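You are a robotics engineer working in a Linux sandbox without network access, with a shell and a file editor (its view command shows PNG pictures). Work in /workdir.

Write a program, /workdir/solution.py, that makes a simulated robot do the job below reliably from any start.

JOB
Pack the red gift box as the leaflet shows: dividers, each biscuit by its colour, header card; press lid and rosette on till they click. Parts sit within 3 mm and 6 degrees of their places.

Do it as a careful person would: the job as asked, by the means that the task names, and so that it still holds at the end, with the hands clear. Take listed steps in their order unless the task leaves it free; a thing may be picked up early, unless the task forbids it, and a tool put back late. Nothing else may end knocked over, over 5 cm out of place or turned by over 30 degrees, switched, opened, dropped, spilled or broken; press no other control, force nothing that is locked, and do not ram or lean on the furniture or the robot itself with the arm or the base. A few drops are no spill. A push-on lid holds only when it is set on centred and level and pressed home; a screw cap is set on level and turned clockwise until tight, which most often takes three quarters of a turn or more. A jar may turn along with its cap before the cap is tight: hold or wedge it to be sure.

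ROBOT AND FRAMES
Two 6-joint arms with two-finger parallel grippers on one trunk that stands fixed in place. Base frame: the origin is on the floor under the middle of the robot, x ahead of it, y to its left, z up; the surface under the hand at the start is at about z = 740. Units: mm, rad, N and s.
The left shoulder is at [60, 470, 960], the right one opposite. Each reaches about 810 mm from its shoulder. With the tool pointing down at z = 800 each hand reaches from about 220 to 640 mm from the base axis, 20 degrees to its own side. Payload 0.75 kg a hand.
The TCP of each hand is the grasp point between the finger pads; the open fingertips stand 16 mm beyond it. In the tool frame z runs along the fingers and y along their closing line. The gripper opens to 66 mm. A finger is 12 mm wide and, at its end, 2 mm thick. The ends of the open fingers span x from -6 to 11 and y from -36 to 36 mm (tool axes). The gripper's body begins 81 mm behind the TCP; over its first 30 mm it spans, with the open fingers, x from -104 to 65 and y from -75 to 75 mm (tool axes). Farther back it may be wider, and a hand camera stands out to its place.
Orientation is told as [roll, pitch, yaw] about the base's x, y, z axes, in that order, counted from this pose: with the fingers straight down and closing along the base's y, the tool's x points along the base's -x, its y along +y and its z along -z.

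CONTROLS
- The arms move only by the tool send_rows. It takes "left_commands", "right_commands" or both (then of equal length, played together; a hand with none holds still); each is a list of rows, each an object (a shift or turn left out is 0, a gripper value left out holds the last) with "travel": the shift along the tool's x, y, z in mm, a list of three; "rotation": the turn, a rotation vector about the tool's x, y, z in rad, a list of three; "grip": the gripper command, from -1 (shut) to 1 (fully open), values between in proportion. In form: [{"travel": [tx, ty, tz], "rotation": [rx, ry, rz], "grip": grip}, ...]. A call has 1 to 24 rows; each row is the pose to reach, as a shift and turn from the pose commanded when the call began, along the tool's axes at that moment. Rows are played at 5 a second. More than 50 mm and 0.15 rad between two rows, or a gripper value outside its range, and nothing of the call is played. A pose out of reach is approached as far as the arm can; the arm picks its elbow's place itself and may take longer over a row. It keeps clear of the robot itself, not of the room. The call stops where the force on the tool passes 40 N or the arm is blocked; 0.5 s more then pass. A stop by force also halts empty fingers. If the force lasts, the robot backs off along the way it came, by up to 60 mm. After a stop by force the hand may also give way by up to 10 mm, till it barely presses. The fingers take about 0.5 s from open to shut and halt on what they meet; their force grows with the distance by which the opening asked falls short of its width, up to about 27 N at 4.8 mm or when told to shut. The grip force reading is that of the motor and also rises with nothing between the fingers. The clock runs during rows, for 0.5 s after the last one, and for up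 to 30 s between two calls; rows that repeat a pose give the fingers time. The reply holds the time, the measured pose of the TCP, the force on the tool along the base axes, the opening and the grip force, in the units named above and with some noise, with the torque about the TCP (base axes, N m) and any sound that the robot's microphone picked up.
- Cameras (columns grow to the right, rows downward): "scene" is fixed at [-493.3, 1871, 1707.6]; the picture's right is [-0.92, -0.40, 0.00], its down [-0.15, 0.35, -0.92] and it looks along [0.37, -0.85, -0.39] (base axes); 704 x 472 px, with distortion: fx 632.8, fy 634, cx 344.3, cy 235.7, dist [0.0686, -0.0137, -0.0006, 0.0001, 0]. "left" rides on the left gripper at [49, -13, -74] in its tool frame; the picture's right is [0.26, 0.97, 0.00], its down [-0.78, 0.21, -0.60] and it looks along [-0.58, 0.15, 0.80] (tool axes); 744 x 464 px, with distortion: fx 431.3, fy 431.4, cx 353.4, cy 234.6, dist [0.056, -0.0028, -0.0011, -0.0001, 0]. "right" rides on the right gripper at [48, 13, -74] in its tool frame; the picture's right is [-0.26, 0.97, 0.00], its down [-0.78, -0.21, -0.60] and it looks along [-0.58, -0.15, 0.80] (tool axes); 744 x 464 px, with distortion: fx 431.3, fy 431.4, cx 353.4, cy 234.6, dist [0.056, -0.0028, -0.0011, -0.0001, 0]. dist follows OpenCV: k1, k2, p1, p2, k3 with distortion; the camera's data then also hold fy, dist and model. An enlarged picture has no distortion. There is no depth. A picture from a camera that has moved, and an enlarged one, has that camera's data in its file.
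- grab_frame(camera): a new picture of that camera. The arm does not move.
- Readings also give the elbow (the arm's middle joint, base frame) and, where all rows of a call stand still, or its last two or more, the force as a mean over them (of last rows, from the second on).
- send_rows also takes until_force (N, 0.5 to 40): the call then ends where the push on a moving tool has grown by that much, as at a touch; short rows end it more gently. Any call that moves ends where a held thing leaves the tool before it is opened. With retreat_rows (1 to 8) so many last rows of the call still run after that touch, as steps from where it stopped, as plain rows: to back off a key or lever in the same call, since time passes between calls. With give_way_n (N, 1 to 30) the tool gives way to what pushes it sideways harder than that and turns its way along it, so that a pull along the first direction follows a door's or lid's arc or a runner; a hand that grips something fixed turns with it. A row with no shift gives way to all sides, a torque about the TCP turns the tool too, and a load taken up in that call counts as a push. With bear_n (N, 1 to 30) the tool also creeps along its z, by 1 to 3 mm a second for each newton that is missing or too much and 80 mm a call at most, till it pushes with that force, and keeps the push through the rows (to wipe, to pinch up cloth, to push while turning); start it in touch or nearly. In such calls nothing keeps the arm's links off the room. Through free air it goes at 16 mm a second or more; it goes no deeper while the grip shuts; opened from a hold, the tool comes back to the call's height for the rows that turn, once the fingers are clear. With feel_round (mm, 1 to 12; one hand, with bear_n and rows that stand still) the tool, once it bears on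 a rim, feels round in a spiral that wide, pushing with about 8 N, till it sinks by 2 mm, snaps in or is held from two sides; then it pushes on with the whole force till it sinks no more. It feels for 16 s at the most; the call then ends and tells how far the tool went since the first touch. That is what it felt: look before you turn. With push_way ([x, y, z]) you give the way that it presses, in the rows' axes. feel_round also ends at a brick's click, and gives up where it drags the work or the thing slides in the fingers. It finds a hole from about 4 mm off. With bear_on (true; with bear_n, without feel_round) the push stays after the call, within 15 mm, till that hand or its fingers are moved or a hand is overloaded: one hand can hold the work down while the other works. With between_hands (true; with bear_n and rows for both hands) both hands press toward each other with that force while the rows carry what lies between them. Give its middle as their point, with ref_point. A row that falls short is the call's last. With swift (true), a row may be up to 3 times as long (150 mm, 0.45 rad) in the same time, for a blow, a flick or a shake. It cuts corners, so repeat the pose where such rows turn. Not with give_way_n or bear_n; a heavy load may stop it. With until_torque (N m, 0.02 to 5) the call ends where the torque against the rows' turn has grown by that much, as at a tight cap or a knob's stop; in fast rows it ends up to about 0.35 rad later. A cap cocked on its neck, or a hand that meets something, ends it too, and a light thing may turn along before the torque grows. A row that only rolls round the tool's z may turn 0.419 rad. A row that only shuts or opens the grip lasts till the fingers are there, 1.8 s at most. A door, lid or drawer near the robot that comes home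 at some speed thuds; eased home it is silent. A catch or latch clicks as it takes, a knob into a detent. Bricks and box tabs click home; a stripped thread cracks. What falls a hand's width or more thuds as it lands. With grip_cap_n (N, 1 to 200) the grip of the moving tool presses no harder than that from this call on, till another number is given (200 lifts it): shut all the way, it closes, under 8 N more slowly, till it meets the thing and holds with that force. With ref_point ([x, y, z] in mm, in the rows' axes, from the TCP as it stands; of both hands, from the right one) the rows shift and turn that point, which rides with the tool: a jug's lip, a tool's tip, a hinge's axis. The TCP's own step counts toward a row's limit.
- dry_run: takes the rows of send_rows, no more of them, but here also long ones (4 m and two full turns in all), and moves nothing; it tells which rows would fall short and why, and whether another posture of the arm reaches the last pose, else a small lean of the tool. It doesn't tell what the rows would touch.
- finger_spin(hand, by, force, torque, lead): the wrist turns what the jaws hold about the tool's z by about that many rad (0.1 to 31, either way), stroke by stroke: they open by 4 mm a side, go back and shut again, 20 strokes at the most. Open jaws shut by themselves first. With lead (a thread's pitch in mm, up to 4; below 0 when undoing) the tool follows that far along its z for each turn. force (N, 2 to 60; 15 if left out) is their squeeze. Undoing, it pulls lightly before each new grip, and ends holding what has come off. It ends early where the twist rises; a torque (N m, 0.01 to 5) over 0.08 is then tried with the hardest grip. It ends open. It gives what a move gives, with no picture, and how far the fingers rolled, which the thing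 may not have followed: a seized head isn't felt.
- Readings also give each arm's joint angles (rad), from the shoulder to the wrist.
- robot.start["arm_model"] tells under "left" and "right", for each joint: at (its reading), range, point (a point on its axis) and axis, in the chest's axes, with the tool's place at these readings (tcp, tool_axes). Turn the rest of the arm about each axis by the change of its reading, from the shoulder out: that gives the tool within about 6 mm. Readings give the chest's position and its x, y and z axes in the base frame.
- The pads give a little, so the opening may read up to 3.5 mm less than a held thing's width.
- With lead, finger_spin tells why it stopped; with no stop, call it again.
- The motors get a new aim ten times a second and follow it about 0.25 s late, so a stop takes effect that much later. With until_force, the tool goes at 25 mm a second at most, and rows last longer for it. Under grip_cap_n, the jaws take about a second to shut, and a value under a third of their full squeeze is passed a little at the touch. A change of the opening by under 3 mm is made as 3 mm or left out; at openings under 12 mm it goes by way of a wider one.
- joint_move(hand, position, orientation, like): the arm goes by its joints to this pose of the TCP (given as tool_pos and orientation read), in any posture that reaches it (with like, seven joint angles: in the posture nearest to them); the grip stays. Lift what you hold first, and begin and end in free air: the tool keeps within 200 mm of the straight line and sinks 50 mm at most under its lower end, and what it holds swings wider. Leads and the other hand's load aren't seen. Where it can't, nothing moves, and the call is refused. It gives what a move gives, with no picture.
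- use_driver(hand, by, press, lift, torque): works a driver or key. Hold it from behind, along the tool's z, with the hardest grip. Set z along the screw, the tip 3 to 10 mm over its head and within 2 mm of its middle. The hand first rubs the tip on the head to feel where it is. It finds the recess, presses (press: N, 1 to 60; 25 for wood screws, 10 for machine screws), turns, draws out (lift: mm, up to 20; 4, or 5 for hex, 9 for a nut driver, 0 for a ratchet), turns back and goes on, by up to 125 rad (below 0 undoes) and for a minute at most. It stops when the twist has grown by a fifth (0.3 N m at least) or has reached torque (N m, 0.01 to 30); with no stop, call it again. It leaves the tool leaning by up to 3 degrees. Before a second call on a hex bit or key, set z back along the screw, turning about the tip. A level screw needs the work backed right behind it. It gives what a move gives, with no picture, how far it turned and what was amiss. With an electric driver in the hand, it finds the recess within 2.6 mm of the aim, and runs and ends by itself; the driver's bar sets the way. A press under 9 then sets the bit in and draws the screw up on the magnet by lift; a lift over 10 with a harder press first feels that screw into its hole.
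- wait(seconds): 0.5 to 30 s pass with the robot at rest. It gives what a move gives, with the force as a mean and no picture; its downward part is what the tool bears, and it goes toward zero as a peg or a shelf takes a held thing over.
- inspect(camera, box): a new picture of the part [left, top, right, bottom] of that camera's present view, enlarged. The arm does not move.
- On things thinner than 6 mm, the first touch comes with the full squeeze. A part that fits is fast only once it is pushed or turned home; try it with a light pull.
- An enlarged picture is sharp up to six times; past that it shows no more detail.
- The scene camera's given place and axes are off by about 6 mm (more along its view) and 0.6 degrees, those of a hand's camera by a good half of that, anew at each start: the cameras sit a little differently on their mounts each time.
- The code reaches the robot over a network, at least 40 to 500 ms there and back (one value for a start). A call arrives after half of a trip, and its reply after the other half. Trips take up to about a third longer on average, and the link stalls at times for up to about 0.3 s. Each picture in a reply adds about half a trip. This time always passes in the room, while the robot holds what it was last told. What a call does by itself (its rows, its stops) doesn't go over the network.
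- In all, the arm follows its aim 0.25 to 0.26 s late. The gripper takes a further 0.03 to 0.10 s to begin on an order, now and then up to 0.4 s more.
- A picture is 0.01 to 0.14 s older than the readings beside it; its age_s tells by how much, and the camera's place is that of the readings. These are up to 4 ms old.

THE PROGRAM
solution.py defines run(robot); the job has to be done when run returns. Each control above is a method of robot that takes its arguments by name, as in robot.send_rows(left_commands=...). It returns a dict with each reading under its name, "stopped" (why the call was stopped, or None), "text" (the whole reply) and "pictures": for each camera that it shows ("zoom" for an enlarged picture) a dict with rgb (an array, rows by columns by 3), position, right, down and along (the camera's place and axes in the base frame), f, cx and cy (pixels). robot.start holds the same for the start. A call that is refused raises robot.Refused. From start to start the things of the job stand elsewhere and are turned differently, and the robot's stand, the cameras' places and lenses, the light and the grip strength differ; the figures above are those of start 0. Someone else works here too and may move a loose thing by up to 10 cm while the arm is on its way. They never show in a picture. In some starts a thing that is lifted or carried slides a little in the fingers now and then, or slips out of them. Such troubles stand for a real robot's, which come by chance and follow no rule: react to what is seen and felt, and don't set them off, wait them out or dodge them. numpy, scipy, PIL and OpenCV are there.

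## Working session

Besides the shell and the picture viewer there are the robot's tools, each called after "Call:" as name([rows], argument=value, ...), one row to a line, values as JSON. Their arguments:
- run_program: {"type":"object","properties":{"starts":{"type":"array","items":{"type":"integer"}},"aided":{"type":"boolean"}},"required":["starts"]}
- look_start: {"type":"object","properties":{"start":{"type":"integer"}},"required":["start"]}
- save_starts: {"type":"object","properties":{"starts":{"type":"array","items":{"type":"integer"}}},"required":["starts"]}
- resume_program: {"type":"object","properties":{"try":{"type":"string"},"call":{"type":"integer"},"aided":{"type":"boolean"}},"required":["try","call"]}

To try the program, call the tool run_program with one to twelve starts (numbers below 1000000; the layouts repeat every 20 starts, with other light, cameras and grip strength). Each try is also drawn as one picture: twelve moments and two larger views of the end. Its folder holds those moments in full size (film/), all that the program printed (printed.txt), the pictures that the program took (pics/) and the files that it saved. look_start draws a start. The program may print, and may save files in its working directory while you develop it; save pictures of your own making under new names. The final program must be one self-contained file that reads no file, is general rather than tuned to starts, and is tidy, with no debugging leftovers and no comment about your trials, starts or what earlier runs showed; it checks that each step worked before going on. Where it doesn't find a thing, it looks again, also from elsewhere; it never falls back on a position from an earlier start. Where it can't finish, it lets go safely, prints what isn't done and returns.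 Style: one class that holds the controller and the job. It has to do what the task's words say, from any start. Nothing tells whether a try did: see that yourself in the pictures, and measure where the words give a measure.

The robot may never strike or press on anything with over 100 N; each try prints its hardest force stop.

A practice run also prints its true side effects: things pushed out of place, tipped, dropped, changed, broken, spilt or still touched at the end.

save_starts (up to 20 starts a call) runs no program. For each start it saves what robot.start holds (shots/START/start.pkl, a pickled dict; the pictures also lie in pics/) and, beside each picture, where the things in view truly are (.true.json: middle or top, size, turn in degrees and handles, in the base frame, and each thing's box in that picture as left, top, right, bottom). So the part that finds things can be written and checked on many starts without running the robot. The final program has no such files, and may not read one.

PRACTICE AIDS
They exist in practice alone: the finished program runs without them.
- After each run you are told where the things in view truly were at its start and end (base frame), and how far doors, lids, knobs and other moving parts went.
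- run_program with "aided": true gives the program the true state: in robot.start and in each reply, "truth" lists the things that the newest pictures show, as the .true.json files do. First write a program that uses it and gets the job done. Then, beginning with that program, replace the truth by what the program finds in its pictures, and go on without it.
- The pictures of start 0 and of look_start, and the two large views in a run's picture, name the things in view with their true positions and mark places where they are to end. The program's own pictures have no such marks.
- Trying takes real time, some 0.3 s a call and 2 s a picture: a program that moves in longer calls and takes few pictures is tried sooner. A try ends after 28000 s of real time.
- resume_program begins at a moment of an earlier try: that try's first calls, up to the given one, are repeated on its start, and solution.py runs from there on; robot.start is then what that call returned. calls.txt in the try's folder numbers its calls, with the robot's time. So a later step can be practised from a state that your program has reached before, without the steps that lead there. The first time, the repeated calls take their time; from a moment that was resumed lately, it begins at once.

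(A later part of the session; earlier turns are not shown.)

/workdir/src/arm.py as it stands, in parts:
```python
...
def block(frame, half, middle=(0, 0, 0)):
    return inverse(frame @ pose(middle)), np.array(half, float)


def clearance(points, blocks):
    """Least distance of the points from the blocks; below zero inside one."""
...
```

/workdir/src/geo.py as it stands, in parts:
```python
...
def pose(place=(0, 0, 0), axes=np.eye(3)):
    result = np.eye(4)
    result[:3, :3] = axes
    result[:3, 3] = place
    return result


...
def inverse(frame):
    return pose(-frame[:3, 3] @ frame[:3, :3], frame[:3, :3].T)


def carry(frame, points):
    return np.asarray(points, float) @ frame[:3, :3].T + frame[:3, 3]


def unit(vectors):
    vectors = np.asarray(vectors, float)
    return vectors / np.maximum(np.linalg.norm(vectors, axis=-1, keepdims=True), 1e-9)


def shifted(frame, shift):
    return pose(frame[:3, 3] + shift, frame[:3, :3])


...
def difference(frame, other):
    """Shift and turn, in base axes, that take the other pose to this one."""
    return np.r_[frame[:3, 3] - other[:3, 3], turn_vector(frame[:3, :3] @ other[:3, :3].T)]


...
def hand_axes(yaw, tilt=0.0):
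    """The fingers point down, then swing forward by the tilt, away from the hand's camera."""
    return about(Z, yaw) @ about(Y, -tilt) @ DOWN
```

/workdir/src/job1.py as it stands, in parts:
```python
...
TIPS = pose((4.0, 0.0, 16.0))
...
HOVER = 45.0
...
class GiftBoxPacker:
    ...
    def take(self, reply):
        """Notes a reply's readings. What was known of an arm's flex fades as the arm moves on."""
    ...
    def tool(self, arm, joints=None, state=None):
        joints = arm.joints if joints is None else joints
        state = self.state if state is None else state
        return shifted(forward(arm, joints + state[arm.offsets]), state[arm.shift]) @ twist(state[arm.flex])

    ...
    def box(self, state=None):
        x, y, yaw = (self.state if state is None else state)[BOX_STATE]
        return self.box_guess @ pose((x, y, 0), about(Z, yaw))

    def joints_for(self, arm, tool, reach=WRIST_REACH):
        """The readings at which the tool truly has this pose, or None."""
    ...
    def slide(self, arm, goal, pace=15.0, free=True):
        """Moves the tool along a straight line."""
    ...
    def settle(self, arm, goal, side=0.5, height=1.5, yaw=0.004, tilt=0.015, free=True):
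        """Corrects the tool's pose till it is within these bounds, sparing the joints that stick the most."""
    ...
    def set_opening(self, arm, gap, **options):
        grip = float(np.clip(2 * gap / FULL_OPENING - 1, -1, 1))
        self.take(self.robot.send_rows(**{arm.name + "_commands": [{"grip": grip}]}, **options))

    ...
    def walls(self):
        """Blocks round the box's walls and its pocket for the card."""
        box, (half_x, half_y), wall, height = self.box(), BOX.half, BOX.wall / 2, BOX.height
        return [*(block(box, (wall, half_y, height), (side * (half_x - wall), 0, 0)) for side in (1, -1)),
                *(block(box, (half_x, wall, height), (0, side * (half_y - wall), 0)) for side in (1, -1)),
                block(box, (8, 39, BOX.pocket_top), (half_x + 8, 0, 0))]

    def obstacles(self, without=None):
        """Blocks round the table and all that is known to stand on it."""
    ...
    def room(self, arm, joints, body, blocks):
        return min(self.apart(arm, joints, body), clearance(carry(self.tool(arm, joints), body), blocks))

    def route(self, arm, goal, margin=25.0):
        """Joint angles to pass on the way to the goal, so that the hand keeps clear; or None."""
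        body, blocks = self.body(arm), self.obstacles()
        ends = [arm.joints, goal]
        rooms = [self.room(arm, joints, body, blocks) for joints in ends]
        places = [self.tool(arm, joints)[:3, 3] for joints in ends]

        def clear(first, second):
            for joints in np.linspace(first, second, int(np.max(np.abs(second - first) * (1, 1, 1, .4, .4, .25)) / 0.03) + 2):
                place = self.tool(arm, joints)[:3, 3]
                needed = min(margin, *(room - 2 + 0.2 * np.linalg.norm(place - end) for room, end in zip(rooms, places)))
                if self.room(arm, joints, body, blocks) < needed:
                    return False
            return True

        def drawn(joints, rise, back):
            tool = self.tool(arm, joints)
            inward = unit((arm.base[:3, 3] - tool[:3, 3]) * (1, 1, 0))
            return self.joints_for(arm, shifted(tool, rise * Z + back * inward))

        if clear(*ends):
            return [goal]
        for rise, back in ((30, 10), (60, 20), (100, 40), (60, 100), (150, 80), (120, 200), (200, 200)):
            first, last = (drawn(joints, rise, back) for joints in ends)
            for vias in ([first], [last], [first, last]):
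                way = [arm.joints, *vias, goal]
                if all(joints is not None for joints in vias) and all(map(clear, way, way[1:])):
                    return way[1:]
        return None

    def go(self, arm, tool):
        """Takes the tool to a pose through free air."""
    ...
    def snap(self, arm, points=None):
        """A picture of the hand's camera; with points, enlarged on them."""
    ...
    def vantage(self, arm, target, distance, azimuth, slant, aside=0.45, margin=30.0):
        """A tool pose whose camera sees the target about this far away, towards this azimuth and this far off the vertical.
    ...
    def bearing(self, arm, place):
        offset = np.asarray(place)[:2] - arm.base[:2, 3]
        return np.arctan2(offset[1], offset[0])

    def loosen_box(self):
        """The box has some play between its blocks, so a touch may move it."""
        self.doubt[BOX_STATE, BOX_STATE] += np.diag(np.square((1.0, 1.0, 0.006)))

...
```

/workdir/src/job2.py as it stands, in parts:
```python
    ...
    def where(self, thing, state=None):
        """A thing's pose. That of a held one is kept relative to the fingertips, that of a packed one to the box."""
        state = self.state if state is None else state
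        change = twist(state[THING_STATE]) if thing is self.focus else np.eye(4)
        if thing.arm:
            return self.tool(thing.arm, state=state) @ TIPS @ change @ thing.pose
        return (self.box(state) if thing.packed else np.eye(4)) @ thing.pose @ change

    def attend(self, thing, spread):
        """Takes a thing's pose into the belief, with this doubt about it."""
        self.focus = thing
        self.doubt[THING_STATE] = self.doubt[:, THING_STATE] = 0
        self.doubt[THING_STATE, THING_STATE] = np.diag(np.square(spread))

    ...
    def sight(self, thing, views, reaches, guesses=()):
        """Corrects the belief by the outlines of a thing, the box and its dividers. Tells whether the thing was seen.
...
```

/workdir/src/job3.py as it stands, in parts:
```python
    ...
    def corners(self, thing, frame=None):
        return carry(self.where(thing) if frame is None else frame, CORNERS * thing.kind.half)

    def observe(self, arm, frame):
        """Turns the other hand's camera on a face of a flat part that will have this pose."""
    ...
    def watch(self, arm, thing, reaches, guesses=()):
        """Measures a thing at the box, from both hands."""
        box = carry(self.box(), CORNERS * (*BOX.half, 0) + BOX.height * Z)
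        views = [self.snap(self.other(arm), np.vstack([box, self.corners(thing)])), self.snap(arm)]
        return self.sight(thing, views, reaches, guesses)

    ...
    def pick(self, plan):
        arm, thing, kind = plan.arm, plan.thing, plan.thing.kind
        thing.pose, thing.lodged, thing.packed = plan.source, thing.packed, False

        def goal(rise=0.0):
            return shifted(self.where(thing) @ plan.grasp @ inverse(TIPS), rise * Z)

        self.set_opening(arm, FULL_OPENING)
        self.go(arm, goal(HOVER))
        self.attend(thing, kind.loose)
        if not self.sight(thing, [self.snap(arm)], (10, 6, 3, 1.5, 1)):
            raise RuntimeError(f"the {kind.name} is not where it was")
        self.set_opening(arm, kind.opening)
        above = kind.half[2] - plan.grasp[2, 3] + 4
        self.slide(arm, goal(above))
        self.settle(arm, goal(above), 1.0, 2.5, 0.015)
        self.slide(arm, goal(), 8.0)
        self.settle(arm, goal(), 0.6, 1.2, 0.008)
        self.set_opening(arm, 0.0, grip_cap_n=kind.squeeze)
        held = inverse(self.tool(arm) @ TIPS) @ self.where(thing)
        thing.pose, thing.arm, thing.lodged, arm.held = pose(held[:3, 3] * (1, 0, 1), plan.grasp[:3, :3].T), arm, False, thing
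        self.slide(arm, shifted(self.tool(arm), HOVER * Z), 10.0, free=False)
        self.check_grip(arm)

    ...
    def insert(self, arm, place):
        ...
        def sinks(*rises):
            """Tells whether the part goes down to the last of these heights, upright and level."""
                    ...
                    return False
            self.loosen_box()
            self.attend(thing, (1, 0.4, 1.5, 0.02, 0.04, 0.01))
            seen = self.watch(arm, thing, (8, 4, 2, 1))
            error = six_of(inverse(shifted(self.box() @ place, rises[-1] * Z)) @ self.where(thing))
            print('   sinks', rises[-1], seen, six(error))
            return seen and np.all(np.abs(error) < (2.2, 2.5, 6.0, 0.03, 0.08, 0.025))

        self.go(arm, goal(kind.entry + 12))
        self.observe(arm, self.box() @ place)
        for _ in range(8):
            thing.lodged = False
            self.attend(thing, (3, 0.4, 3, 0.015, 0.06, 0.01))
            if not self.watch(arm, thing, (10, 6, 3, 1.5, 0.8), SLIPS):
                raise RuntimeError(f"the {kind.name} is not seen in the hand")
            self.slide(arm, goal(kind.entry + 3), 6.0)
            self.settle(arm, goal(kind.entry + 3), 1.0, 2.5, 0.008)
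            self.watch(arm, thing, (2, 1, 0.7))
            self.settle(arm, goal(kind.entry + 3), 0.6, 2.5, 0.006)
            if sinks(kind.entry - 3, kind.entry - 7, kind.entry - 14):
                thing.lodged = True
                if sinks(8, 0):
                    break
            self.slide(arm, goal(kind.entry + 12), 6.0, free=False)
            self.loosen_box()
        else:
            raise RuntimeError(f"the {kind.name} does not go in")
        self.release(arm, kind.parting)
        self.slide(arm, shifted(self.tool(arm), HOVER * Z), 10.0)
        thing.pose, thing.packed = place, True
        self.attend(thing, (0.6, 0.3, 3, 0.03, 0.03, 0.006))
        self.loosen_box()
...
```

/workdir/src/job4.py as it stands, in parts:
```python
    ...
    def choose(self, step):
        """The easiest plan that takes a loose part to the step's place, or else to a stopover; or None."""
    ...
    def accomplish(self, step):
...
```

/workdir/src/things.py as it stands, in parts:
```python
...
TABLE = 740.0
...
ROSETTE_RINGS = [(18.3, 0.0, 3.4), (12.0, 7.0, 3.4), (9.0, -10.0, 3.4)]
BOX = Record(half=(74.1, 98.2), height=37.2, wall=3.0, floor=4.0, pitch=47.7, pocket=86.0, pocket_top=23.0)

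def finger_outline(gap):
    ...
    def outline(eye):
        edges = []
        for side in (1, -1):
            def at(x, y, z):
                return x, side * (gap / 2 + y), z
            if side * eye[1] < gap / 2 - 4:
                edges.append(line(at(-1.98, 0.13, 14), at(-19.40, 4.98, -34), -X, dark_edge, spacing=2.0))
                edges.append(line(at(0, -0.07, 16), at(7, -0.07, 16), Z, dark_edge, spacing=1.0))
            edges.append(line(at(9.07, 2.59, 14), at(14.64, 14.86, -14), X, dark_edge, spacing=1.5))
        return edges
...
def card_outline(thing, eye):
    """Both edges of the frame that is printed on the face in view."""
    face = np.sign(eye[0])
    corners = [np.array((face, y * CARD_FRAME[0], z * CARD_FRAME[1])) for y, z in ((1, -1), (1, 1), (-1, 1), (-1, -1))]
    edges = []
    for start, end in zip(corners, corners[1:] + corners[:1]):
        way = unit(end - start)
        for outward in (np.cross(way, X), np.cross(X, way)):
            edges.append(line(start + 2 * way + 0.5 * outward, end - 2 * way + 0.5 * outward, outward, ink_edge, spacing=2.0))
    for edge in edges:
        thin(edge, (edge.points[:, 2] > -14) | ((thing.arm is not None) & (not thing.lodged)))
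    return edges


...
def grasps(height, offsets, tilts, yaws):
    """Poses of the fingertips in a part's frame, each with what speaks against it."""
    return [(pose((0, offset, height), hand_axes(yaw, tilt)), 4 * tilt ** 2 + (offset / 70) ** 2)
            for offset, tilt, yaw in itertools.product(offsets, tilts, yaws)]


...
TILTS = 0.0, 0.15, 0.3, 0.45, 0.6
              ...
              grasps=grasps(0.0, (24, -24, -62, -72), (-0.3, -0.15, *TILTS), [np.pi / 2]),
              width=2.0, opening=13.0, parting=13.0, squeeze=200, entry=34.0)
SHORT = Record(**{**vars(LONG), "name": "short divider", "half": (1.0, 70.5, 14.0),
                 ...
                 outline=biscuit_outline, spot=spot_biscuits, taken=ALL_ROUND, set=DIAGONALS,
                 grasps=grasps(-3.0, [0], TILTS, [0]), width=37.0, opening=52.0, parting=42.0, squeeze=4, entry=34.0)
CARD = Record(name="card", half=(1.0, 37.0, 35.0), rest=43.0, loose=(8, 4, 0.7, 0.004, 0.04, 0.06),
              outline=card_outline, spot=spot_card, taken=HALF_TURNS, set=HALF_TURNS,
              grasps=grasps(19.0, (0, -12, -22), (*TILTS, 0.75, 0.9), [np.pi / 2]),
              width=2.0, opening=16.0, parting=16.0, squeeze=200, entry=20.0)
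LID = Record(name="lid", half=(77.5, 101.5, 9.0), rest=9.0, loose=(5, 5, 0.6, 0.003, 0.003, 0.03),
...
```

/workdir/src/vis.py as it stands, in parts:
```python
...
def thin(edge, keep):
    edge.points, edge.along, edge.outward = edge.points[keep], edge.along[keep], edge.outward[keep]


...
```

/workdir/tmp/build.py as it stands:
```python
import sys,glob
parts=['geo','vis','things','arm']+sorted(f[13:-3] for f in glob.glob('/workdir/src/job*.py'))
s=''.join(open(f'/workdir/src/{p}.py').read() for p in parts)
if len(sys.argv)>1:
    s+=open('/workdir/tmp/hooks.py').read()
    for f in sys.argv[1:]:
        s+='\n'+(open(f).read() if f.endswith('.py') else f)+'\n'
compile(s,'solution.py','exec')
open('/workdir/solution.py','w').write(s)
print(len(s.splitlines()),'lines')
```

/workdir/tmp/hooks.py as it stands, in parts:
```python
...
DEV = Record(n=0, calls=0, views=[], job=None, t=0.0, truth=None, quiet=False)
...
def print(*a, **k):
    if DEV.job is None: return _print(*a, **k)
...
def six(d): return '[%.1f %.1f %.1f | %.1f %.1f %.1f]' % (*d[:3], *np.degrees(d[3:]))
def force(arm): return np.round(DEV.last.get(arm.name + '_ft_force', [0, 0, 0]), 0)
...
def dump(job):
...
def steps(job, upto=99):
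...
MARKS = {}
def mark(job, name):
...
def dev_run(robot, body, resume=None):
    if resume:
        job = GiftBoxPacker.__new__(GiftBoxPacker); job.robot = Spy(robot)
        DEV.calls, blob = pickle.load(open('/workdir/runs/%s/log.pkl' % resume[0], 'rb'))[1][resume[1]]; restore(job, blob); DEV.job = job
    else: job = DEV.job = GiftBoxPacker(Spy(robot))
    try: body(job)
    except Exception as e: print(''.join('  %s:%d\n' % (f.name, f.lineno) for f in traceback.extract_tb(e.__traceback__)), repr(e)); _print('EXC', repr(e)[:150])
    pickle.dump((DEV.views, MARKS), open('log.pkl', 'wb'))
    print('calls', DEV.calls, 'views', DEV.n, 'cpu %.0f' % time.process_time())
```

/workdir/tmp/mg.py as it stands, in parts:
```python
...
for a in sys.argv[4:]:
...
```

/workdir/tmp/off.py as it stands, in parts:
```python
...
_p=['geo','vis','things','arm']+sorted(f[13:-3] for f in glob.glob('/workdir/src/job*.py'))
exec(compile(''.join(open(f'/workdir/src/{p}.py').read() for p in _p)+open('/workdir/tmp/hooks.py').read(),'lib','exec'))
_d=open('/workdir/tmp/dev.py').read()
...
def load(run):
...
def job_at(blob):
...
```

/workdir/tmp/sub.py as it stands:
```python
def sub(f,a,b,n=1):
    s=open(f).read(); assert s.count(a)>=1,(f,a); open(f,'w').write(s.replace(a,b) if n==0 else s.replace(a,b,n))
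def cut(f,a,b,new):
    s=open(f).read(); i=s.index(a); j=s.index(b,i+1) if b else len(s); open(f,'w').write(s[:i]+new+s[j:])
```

View /workdir/tmp/a.jpg

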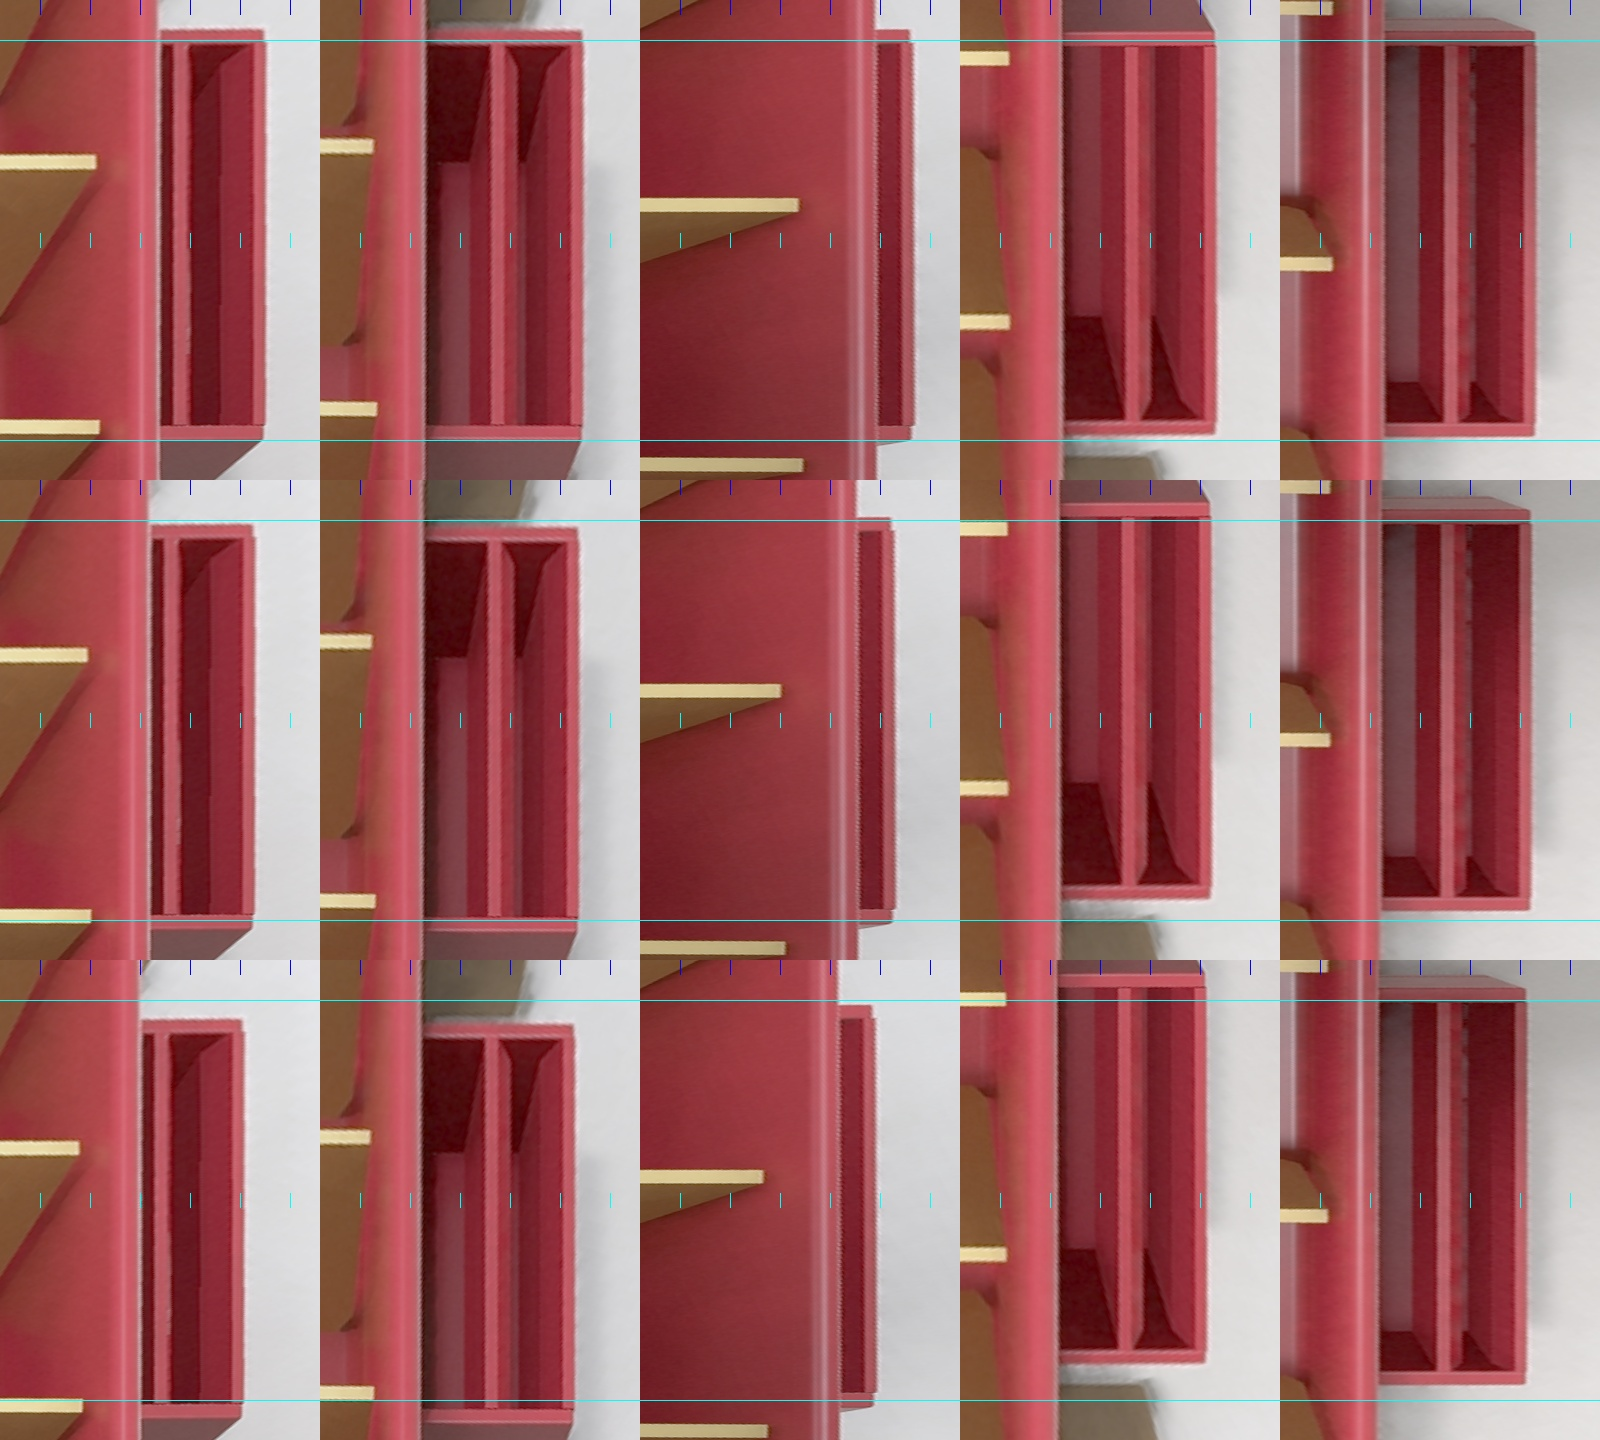

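```bash
cd /workdir && cat > tmp/e.py <<'E'
exec(open('/workdir/tmp/sub.py').read())
T,J3='src/things.py','src/job3.py'
sub(T,'pocket=86.0, pocket_top=23.0','pocket=87.3, pocket_top=20.5')
sub(T,'squeeze=200, entry=34.0)','squeeze=200, entry=34.0, stages=((31, 27, 20), (8, 0)))')
sub(T,'grasps=grasps(-3.0, [0], TILTS, [0]), width=37.0','grasps=grasps(-1.0, [0], TILTS, [0]), width=37.0')
sub(T,'squeeze=200, entry=20.0)','squeeze=200, entry=17.0, stages=((14, 8), (0,)))')
sub('src/job1.py','block(box, (8, 39, BOX.pocket_top), (half_x + 8, 0, 0))','block(box, (9, 41, BOX.pocket_top), (half_x + 9, 0, 0))')
sub(J3,'''            if sinks(kind.entry - 3, kind.entry - 7, kind.entry - 14):
                thing.lodged = True
                if sinks(8, 0):''','''            if sinks(*kind.stages[0]):
                thing.lodged = True
                if sinks(*kind.stages[1]):''')
sub(J3,'''        self.attend(thing, kind.loose)
        if not self.sight(thing, [self.snap(arm)], (10, 6, 3, 1.5, 1)):
''','''        if kind is CARD:
            self.observe(arm, self.where(thing))
        self.attend(thing, kind.loose)
        if not self.sight(thing, [self.snap(each) for each in (self.arms if kind is CARD else [arm])], (12, 7, 3, 1.5, 1)):
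''')
E
python tmp/e.py; cat > tmp/exp9.py <<'E'
def body(job):
    for arm in job.arms: job.set_opening(arm, 66)
    job.accomplish(job.steps[17]); mark(job, 'card')
    plan = job.choose(job.steps[18]); job.pick(plan); arm, thing = plan.arm, plan.thing
    def goal(rise=0.0): return shifted(job.box() @ plan.place @ inverse(TIPS @ thing.pose), rise * Z)
    job.attend(thing, (1, 0.4, 1, 0.02, 0.04, 0.02))
    job.sight(thing, [job.snap(arm)], (8,4,2,1))
    job.go(arm, goal(45)); job.snap(arm)
    job.slide(arm, goal(16)); 
    job.attend(thing, (1, 0.4, 1, 0.02, 0.04, 0.02))
    job.watch(arm, thing, (8,4,2,1))
    mark(job, 'lidover')
def run(robot): dev_run(robot, body, ('022_start3','step10'))
E
python tmp/build.py tmp/exp9.py
```

```text
1573 lines
```

Call:
resume_program(try="022_start3", call=520)

```text
start 3: the program ran to its end; ended at 947 s after 18 calls; force stops 0; side effects: gift card is still touched; picture: runs/025_start3/film.png
truly, at the start (base frame, mm): long divider middle [364.0, -350.0, 762.0], turned -90.0 degrees; long divider middle [396.0, -350.0, 762.0], turned -90.0 degrees; short divider middle [268.0, -350.0, 762.0], turned -90.0 degrees; short divider middle [300.0, -350.0, 762.0], turned -90.0 degrees; short divider middle [332.0, -350.0, 762.0], turned -90.0 degrees; iced biscuit middle [381.0, 205.0, 752.0], turned -128.0 degrees; iced biscuit middle [339.0, 63.0, 752.0], turned -33.0 degrees; iced biscuit middle [326.0, 128.0, 752.0], turned -16.0 degrees; iced biscuit middle [303.0, 262.0, 752.0], turned 45.0 degrees; iced biscuit middle [394.0, 142.0, 752.0], turned 37.0 degrees; iced biscuit middle [369.0, 270.0, 752.0], turned 174.0 degrees; iced biscuit middle [316.0, 193.0, 752.0], turned -35.0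 degrees; iced biscuit middle [457.0, 152.0, 752.0], turned -82.0 degrees; iced biscuit middle [448.0, 216.0, 752.0], turned 138.0 degrees; iced biscuit middle [403.0, 72.0, 752.0], turned -102.0 degrees; iced biscuit middle [469.0, 84.0, 752.0], turned -110.0 degrees
truly, at the end (base frame, mm): long divider middle [465.0, -105.0, 758.0], turned -90.0 degrees; long divider middle [417.0, -105.0, 758.0], turned -90.0 degrees; short divider middle [441.0, -153.0, 758.0], turned -180.0 degrees; short divider middle [441.0, -57.0, 758.0], turned -179.0 degrees; short divider middle [441.0, -105.0, 758.0], turned -180.0 degrees; iced biscuit middle [394.0, -35.0, 752.0], turned -128.0 degrees; iced biscuit middle [391.0, -82.0, 752.0], turned -48.0 degrees; iced biscuit middle [394.0, -130.0, 752.0], turned 61.0 degrees; iced biscuit middle [392.0, -178.0, 752.0], turned 16.0 degrees; iced biscuit middle [394.0, 142.0, 752.0], turned 37.0 degrees; iced biscuit middle [369.0, 270.0, 752.0], turned 174.0 degrees; iced biscuit middle [316.0, 193.0, 752.0], turned -35.0 degrees; iced biscuit middle [457.0, 152.0, 752.0], turned -82.0 degrees; iced biscuit middle [440.0, -82.0, 752.0], turned 138.0 degrees; iced biscuit middle [403.0, 72.0, 752.0], turned -102.0 degrees; iced biscuit middle [469.0, 84.0, 752.0], turned -110.0 degrees
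EXC RuntimeError('the right arm finds no clear way')
```

```bash
cd /workdir && cat runs/025_start3/dev.txt
```

```text
PICK card None right cost 0.7 at [ 275.75 -103.25] offset -22.0 tilt 0.00 call 522 view 0
   sight True v0 177/292 rest 262/328 s16 61% in box [-157.7 0.1 43.6 | -0.3 -3.5 -1.1] 
   slide True [-0.6 -0.6 -0.4 | 0.1 -0.1 -0.1] [-1. -1. -2.] gap 16.2 call 532
   settle 0 True [-0.6 -0.6 -0.4 | 0.1 -0.1 -0.1]
   slide True [-0.4 0.8 -0.7 | 0.1 0.1 -0.0] [ 2.  5. -2.] gap 16.2 call 533
   settle 1 True [-0.2 0.2 -0.6 | -0.1 0.1 -0.1]
   slide True [-0.2 0.6 1.6 | 0.1 0.0 0.1] [-5. -8. -3.] gap 1.1 call 536
  dev_run:1555
  body:1562
  accomplish:1447
  insert:1346
  go:984
 RuntimeError('the right arm finds no clear way')
calls 538 views 2 cpu 10
```

```bash
cd /workdir && python - <<'E'
exec(open('/workdir/tmp/sub.py').read())
sub('tmp/hooks.py',"    pickle.dump((DEV.views, MARKS)","    MARKS['end'] = (DEV.calls, dump(job))\n    pickle.dump((DEV.views, MARKS)")
E
cat > tmp/t1.py <<'E'
exec(open('/workdir/tmp/off.py').read())
run='025_start3'; V,M=load(run)
job=job_at(V[1]['state'])
for a in job.arms: a.lens.rgb = np.zeros((464, 744, 3), np.uint8)
t=job.focus; t.pose=pose((283,-103,783)); job.focus=None
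plan=job.plan(t,job.where(t),job.box()@job.steps[17].place); arm=plan.arm
print(arm.name, plan.grasp, plan.source, plan.place)
arm.joints=job.joints_for(arm, shifted(plan.source@plan.grasp@inverse(TIPS),45*Z)); arm.gap=1
t.pose=inverse(plan.grasp); t.arm=arm; arm.held=t
job.left.joints=job.joints_for(job.left,pose((340, 420, TABLE + 220), hand_axes(0.0)))
g=shifted(job.box()@plan.place@plan.grasp@inverse(TIPS),29*Z)
q=job.joints_for(arm,g); print(arm.joints,q)
body,blocks=job.body(arm),job.obstacles()
for rise,back in ((0,0),(30,10),(60,20),(100,40),(60,100),(150,80)):
    inward = unit((arm.base[:3, 3] - g[:3, 3]) * (1, 1, 0))
    q=job.joints_for(arm,shifted(g,rise*Z+back*inward))
    if q is None: print(rise,None); continue
    P=carry(job.tool(arm,q),body)
    c=[clearance(P,[b]) for b in blocks]; print(rise,back,np.argsort(c)[:3],np.sort(c)[:3])
print(job.route(arm,job.joints_for(arm,g)))
E
python tmp/t1.py; python tmp/mg.py 2 744 025_start3 0 1
```

```text
right [[ -0.  -1.   0.   0.]
 [ -1.   0.   0. -22.]
 [  0.   0.  -1.  19.]
 [  0.   0.   0.   1.]] [[   1.    0.    0.  283.]
 [   0.    1.    0. -103.]
 [   0.    0.    1.  783.]
 [   0.    0.    0.    1.]] [[ 1.   0.   0.  87.3]
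 [ 0.   1.   0.   0. ]
 [ 0.   0.   1.  39. ]
 [ 0.   0.   0.   1. ]]
[ 1.    0.35  1.78 -0.    1.03 -0.59] [ 0.64  1.01  0.65 -0.    1.49 -0.96]
0 0 [ 4  8 12] [12.2  12.5  15.83]
30 10 [ 4 14 12] [26.14 32.18 32.34]
60 20 [ 4 12 14] [55.8 61.  61. ]
100 40 [ 4 14 12] [ 96.95 101.   101.  ]
60 100 [ 7 14 11] [55.8  61.   62.78]
150 80 [ 7 11 14] [146.18 151.   151.  ]
None
```

View /workdir/tmp/a.jpg

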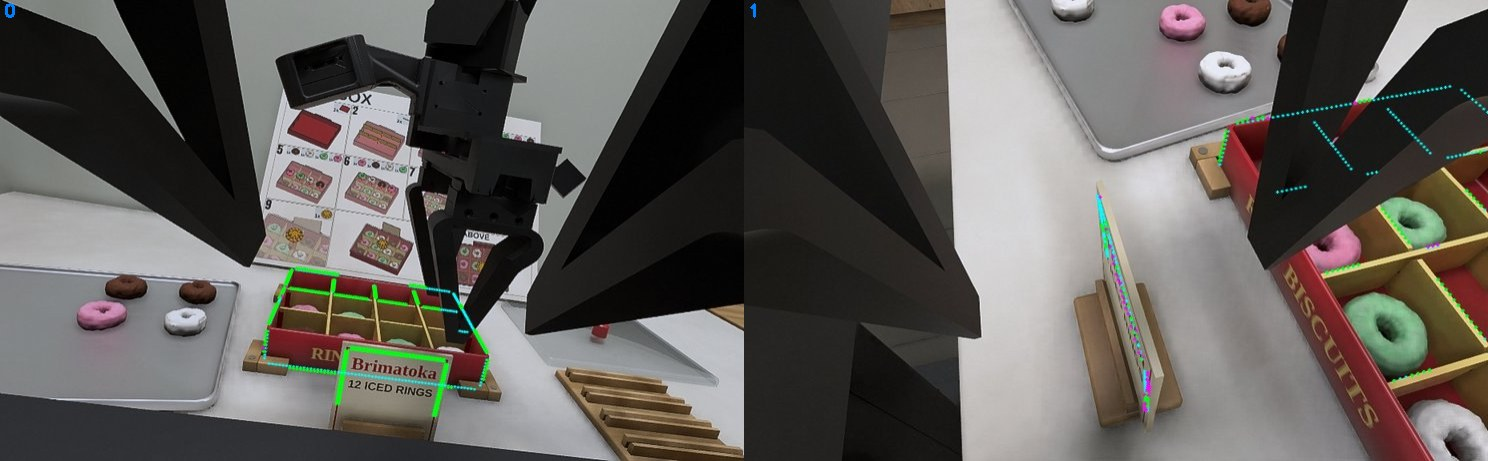

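```bash
cd /workdir && cat >> tmp/t1.py <<'E'
def drawn(joints, rise, back):
    tool = job.tool(arm, joints)
    inward = unit((arm.base[:3, 3] - tool[:3, 3]) * (1, 1, 0))
    return job.joints_for(arm, shifted(tool, rise * Z + back * inward))
q1=job.joints_for(arm,g)
for rb in ((30,10),(60,20),(100,40)):
    a,b=drawn(arm.joints,*rb),drawn(q1,*rb); print(rb,a,b)
    for s,e in ((arm.joints,a),(a,b),(b,q1)):
        print([ (round(job.room(arm,q,body,blocks)),int(np.argmin([clearance(carry(job.tool(arm,q),body),[k]) for k in blocks]))) for q in np.linspace(s,e,8)])
E
python tmp/t1.py | tail -12
```

```text
(30, 10) [ 1.    0.27  1.78 -0.    1.1  -0.59] [ 0.64  0.92  0.71 -0.    1.51 -0.96]
[(53, 0), (57, 0), (62, 0), (66, 0), (70, 0), (75, 0), (79, 0), (81, 3)]
[(81, 3), (72, 5), (51, 5), (49, 5), (49, 13), (44, 12), (38, 13), (26, 4)]
[(26, 4), (22, 4), (19, 4), (15, 4), (13, 4), (11, 4), (11, 4), (12, 4)]
(60, 20) [ 1.    0.2   1.78 -0.    1.18 -0.59] [ 0.64  0.85  0.75 -0.    1.55 -0.96]
[(53, 0), (62, 0), (70, 0), (79, 0), (81, 3), (80, 3), (78, 3), (78, 3)]
[(78, 3), (99, 5), (83, 5), (78, 5), (80, 12), (75, 13), (69, 12), (56, 4)]
[(56, 4), (47, 4), (39, 4), (31, 4), (23, 4), (16, 4), (11, 4), (12, 4)]
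(100, 40) [ 1.    0.09  1.78 -0.    1.28 -0.59] [ 0.64  0.73  0.84 -0.    1.58 -0.96]
[(53, 0), (68, 0), (82, 3), (79, 3), (78, 3), (79, 3), (82, 3), (87, 3)]
[(87, 3), (116, 3), (126, 5), (119, 5), (119, 5), (116, 14), (110, 11), (97, 4)]
[(97, 4), (83, 4), (69, 4), (54, 4), (40, 4), (26, 4), (14, 4), (12, 4)]
```

```bash
cd /workdir && cat > tmp/e.py <<'E'
exec(open('/workdir/tmp/sub.py').read())
T,J1,J3='src/things.py','src/job1.py','src/job3.py'
sub(J1,'''needed = min(margin, *(room - 2 + 0.2 * np.linalg.norm(place - end) for room, end in zip(rooms, places)))''',
'''needed = min(margin, *(room + 0.2 * np.linalg.norm(place - end) for room, end in zip(rooms, places)))''')
sub(J1,'''rooms = [self.room(arm, joints, body, blocks) for joints in ends]''','''rooms = [room - 0.3 * abs(room) - 2 for room in (self.room(arm, joints, body, blocks) for joints in ends)]''')
sub(J3,'self.go(arm, goal(kind.entry + 12))','self.go(arm, goal(HOVER))')
sub(J3,'self.slide(arm, goal(kind.entry + 12), 6.0, free=False)','self.slide(arm, goal(HOVER), 6.0, free=False)')
sub(T,'''        thin(edge, (edge.points[:, 2] > -14) | ((thing.arm is not None) & (not thing.lodged)))''',
'''        thin(edge, (edge.points[:, 2] > lowest) & (abs(eye[0]) > 0.25 * np.linalg.norm(eye)))''')
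sub(T,'''    edges = []
    for start, end in zip(corners, corners[1:] + corners[:1]):''','''    edges, lowest = [], -35 if thing.arm and not thing.lodged else -14
    for start, end in zip(corners, corners[1:] + corners[:1]):''')
sub(T,'''"""Both edges of the frame that is printed on the face in view."""''','''"""Both edges of the frame that is printed on the face in view; in its stand or pocket, only the upper part."""''')
E
python tmp/e.py; python tmp/build.py tmp/exp9.py
```

```text
1574 lines
```

Call:
resume_program(try="022_start3", call=520)

```text
start 3: the program ran to its end; ended at 1016 s after 66 calls; force stops 0; side effects: gift lid is still touched; picture: runs/026_start3/film.png
truly, at the start (base frame, mm): long divider middle [364.0, -350.0, 762.0], turned -90.0 degrees; long divider middle [396.0, -350.0, 762.0], turned -90.0 degrees; short divider middle [268.0, -350.0, 762.0], turned -90.0 degrees; short divider middle [300.0, -350.0, 762.0], turned -90.0 degrees; short divider middle [332.0, -350.0, 762.0], turned -90.0 degrees; iced biscuit middle [381.0, 205.0, 752.0], turned -128.0 degrees; iced biscuit middle [339.0, 63.0, 752.0], turned -33.0 degrees; iced biscuit middle [326.0, 128.0, 752.0], turned -16.0 degrees; iced biscuit middle [303.0, 262.0, 752.0], turned 45.0 degrees; iced biscuit middle [394.0, 142.0, 752.0], turned 37.0 degrees; iced biscuit middle [369.0, 270.0, 752.0], turned 174.0 degrees; iced biscuit middle [316.0, 193.0, 752.0], turned -35.0 degrees; iced biscuit middle [457.0, 152.0, 752.0], turned -82.0 degrees; iced biscuit middle [448.0, 216.0, 752.0], turned 138.0 degrees; iced biscuit middle [403.0, 72.0, 752.0], turned -102.0 degrees; iced biscuit middle [469.0, 84.0, 752.0], turned -110.0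 degrees
truly, at the end (base frame, mm): long divider middle [465.0, -105.0, 758.0], turned -90.0 degrees; long divider middle [417.0, -105.0, 758.0], turned -90.0 degrees; short divider middle [441.0, -153.0, 758.0], turned -180.0 degrees; short divider middle [441.0, -57.0, 758.0], turned -179.0 degrees; short divider middle [441.0, -105.0, 758.0], turned -180.0 degrees; iced biscuit middle [394.0, -35.0, 752.0], turned -128.0 degrees; iced biscuit middle [391.0, -82.0, 752.0], turned -48.0 degrees; iced biscuit middle [394.0, -130.0, 752.0], turned 61.0 degrees; iced biscuit middle [392.0, -178.0, 752.0], turned 16.0 degrees; iced biscuit middle [394.0, 142.0, 752.0], turned 37.0 degrees; iced biscuit middle [369.0, 270.0, 752.0], turned 174.0 degrees; iced biscuit middle [316.0, 193.0, 752.0], turned -35.0 degrees; iced biscuit middle [457.0, 152.0, 752.0], turned -82.0 degrees; iced biscuit middle [440.0, -82.0, 752.0], turned 138.0 degrees; iced biscuit middle [403.0, 72.0, 752.0], turned -102.0 degrees; iced biscuit middle [469.0, 84.0, 752.0], turned -110.0 degrees
```

```bash
cd /workdir && cat runs/026_start3/dev.txt
```

```text
PICK card None right cost 0.7 at [ 275.75 -103.25] offset -22.0 tilt 0.00 call 522 view 0
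   sight True v0 146/146 rest 264/328 s13 101% in box [-158.6 0.4 43.0 | -0.0 0.8 0.3] 
   slide True [0.2 -1.1 -1.1 | -0.1 0.1 -0.3] [ 1.  2. -1.] gap 16.2 call 532
   settle 1 True [-0.6 -0.1 -1.3 | -0.1 -0.1 -0.1]
   slide True [-0.6 -0.1 -0.5 | -0.2 0.1 0.1] [ 4.  6. -2.] gap 16.2 call 534
   settle 1 True [-0.4 -0.2 -0.5 | -0.2 -0.1 0.1]
   slide True [-0.3 -0.5 -0.1 | 0.1 -0.0 -0.1] [-2. -3. -1.] gap 1.1 call 537
   sight True v2 222/217 rest 180/193 s17 101% in box [86.6 0.3 85.1 | 0.2 0.2 -0.2] in hand [-1.8 -0.0 0.7 | -0.1 0.1 -0.2]
   slide True [-1.1 -0.2 -1.7 | -0.1 0.0 0.2] [ 3.  2. -0.] gap 1.1 call 542
   settle 7 True [-1.9 -0.9 -1.7 | 0.2 -0.2 0.1]
   sight True v4 155/142 rest 149/164 s5 109% in box [85.8 -1.2 57.7 | 0.3 -0.1 0.0] in hand [-1.6 -0.0 0.5 | -0.0 -0.0 -0.3]
   settle 2 True [-0.3 -0.2 2.4 | 0.1 -0.3 0.0]
   slide True [0.3 0.3 1.5 | -0.0 0.0 0.0] [-17. -13.  -1.] gap 1.1 call 554
   slide True [-0.2 -0.7 -3.5 | -0.3 0.2 -0.1] [ 0. -0. -1.] gap 1.1 call 555
   sight True v6 130/120 rest 115/148 s14 109% in box [87.6 -1.2 43.3 | -0.3 -0.3 -0.2] in hand [-1.2 0.1 2.2 | 0.4 -0.0 -0.4]
   sinks 8 True [0.3 -1.2 -3.7 | -0.3 -0.3 -0.2]
   slide True [0.7 -0.1 0.2 | -0.0 -0.3 0.0] [12.  9.  2.] gap 1.1 call 558
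   sight True v8 123/112 rest 112/144 s2 110% in box [88.0 -0.1 39.1 | -0.1 -0.1 -0.1] in hand [-1.2 0.2 2.3 | 0.2 0.0 -0.4]
   sinks 0 True [0.7 -0.1 0.1 | -0.1 -0.1 -0.1]
   slide True [-0.5 -0.1 -2.3 | -0.1 0.0 -0.0] [17. 12.  2.] gap 16.2 call 562
   sight True v10 142/130 rest 140/168 s11 102% in box [87.8 0.1 39.3 | 0.0 0.2 0.2] 
== mark card call 565 t 977 view 12 cpu 6
PICK lid None right cost 0.6 at [ 510.5  -394.25] offset 0.0 tilt 0.00 call 565 view 12
   sight True v12 131/139 rest 0/0 s5 94% in box [67.3 -292.0 8.4 | 0.0 -0.2 0.4] 
   slide True [-1.7 -1.6 -4.6 | -0.0 0.6 0.0] [ 1. -0. -2.] gap 34.0 call 570
   settle 1 True [-0.6 -0.7 0.0 | 0.0 -0.0 0.1]
   slide True [-0.3 -1.2 -2.0 | -0.0 -0.0 0.3] [ 2. -1. -1.] gap 34.0 call 572
   settle 5 True [-0.2 0.4 -0.5 | -0.1 -0.3 0.0]
   slide True [2.3 0.3 1.4 | 0.1 -0.3 0.1] [ 8.  1. -0.] gap 16.7 call 579
   sight True v13 70/74 rest 0/0 s1 94% in box [70.3 -291.3 54.1 | -0.1 -1.1 0.5] in hand [-0.4 -0.1 0.3 | 0.3 -0.2 0.2]
   slide True [-0.4 -0.9 -1.4 | -0.4 0.2 -0.1] [-8. -8. -4.] gap 16.7 call 584
   sight True v15 21/26 rest 87/107 s7 77% in box [-0.8 -0.9 55.3 | -0.3 0.1 0.9] in hand [-0.3 -0.1 -0.1 | 0.3 -0.2 -0.4]
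== mark lidover call 586 t 1015 view 17 cpu 10
calls 586 views 17 cpu 10
```

```bash
cd /workdir && python tmp/mg.py 3 620 026_start3 2 3 8 10 12 13 14 15 16
```

```text
(no output)
```

View /workdir/tmp/a.jpg

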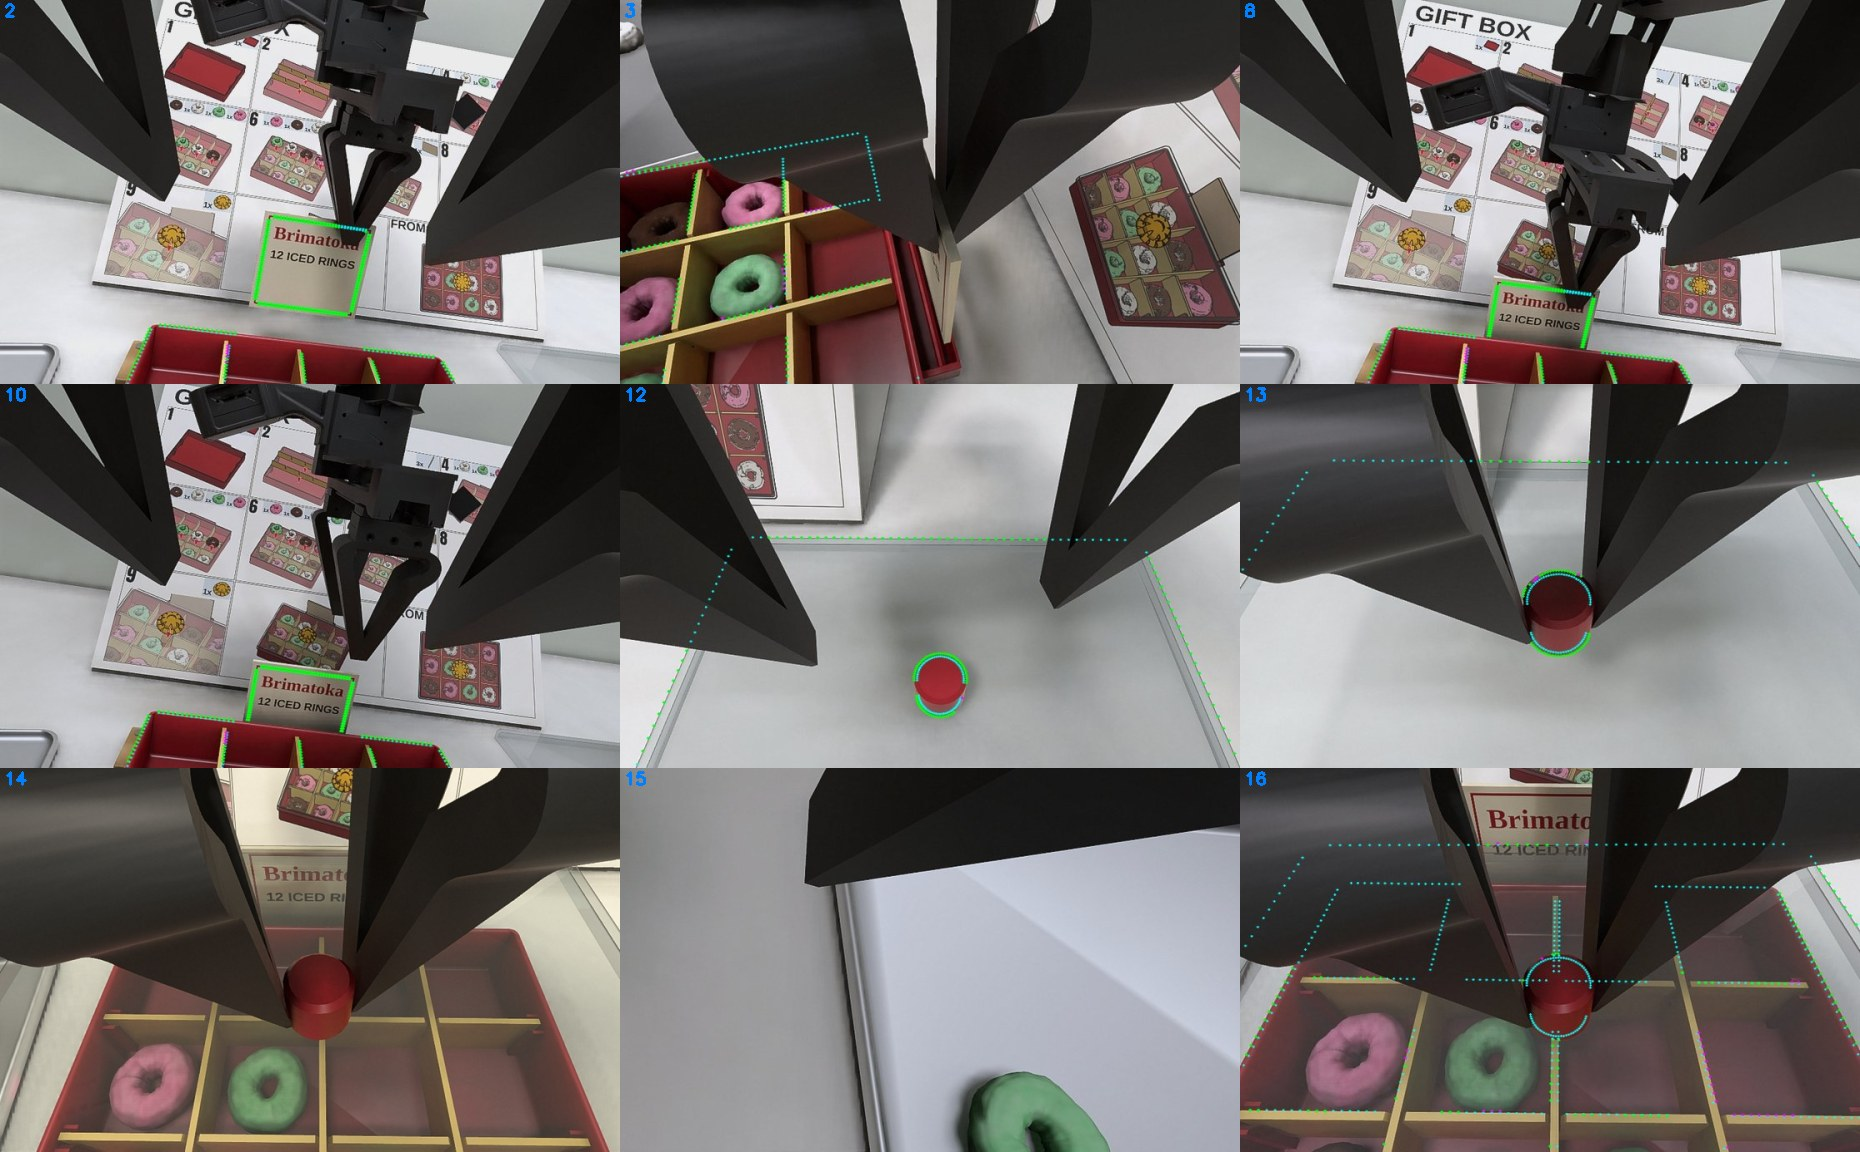

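```bash
cd /workdir && cat > tmp/exp9.py <<'E'
def body(job):
    arm = job.right; thing = arm.held; other = job.left
    place = job.steps[18].place
    def goal(rise=0.0): return shifted(job.box() @ place @ inverse(TIPS @ thing.pose), rise * Z)
    P = carry(job.box(), (0,0,40))
    job.go(other, job.vantage(other, P, 280, job.bearing(other, P), 1.0, 0.33))
    job.attend(thing, (1, 0.4, 1, 0.02, 0.04, 0.02))
    job.watch(arm, thing, (4,2,1))
    job.slide(arm, goal(11)); job.settle(arm, goal(11), 0.6, 2, 0.005, 0.008)
    job.watch(arm, thing, (2,1,0.7)); job.settle(arm, goal(11), 0.6, 2, 0.005, 0.008)
    for rise in (5, 0, -4):
        job.slide(arm, goal(rise), 2.5, free=False)
        job.loosen_box(); job.attend(thing, (0.5, 0.4, 1, 0.02, 0.04, 0.01)); job.watch(arm, thing, (4,2,1))
    mark(job, 'lidon')
    for n in (8, 15, 22, 30):
        r = job.take(job.robot.send_rows(right_commands=[{}]*10, bear_n=n))
        print(n, r['text'].replace('\n',' | ')[:100], [l for l in r['text'].splitlines() if not l.startswith(('left','right','chest'))], force(arm), six(difference(job.tool(arm), goal())), arm.gap)
        job.loosen_box(); job.attend(thing, (0.5, 0.4, 1, 0.02, 0.04, 0.01)); job.watch(arm, thing, (4,2,1))
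def run(robot): dev_run(robot, body, ('026_start3','lidover'))
E
python tmp/build.py tmp/exp9.py
```

```text
1580 lines
```

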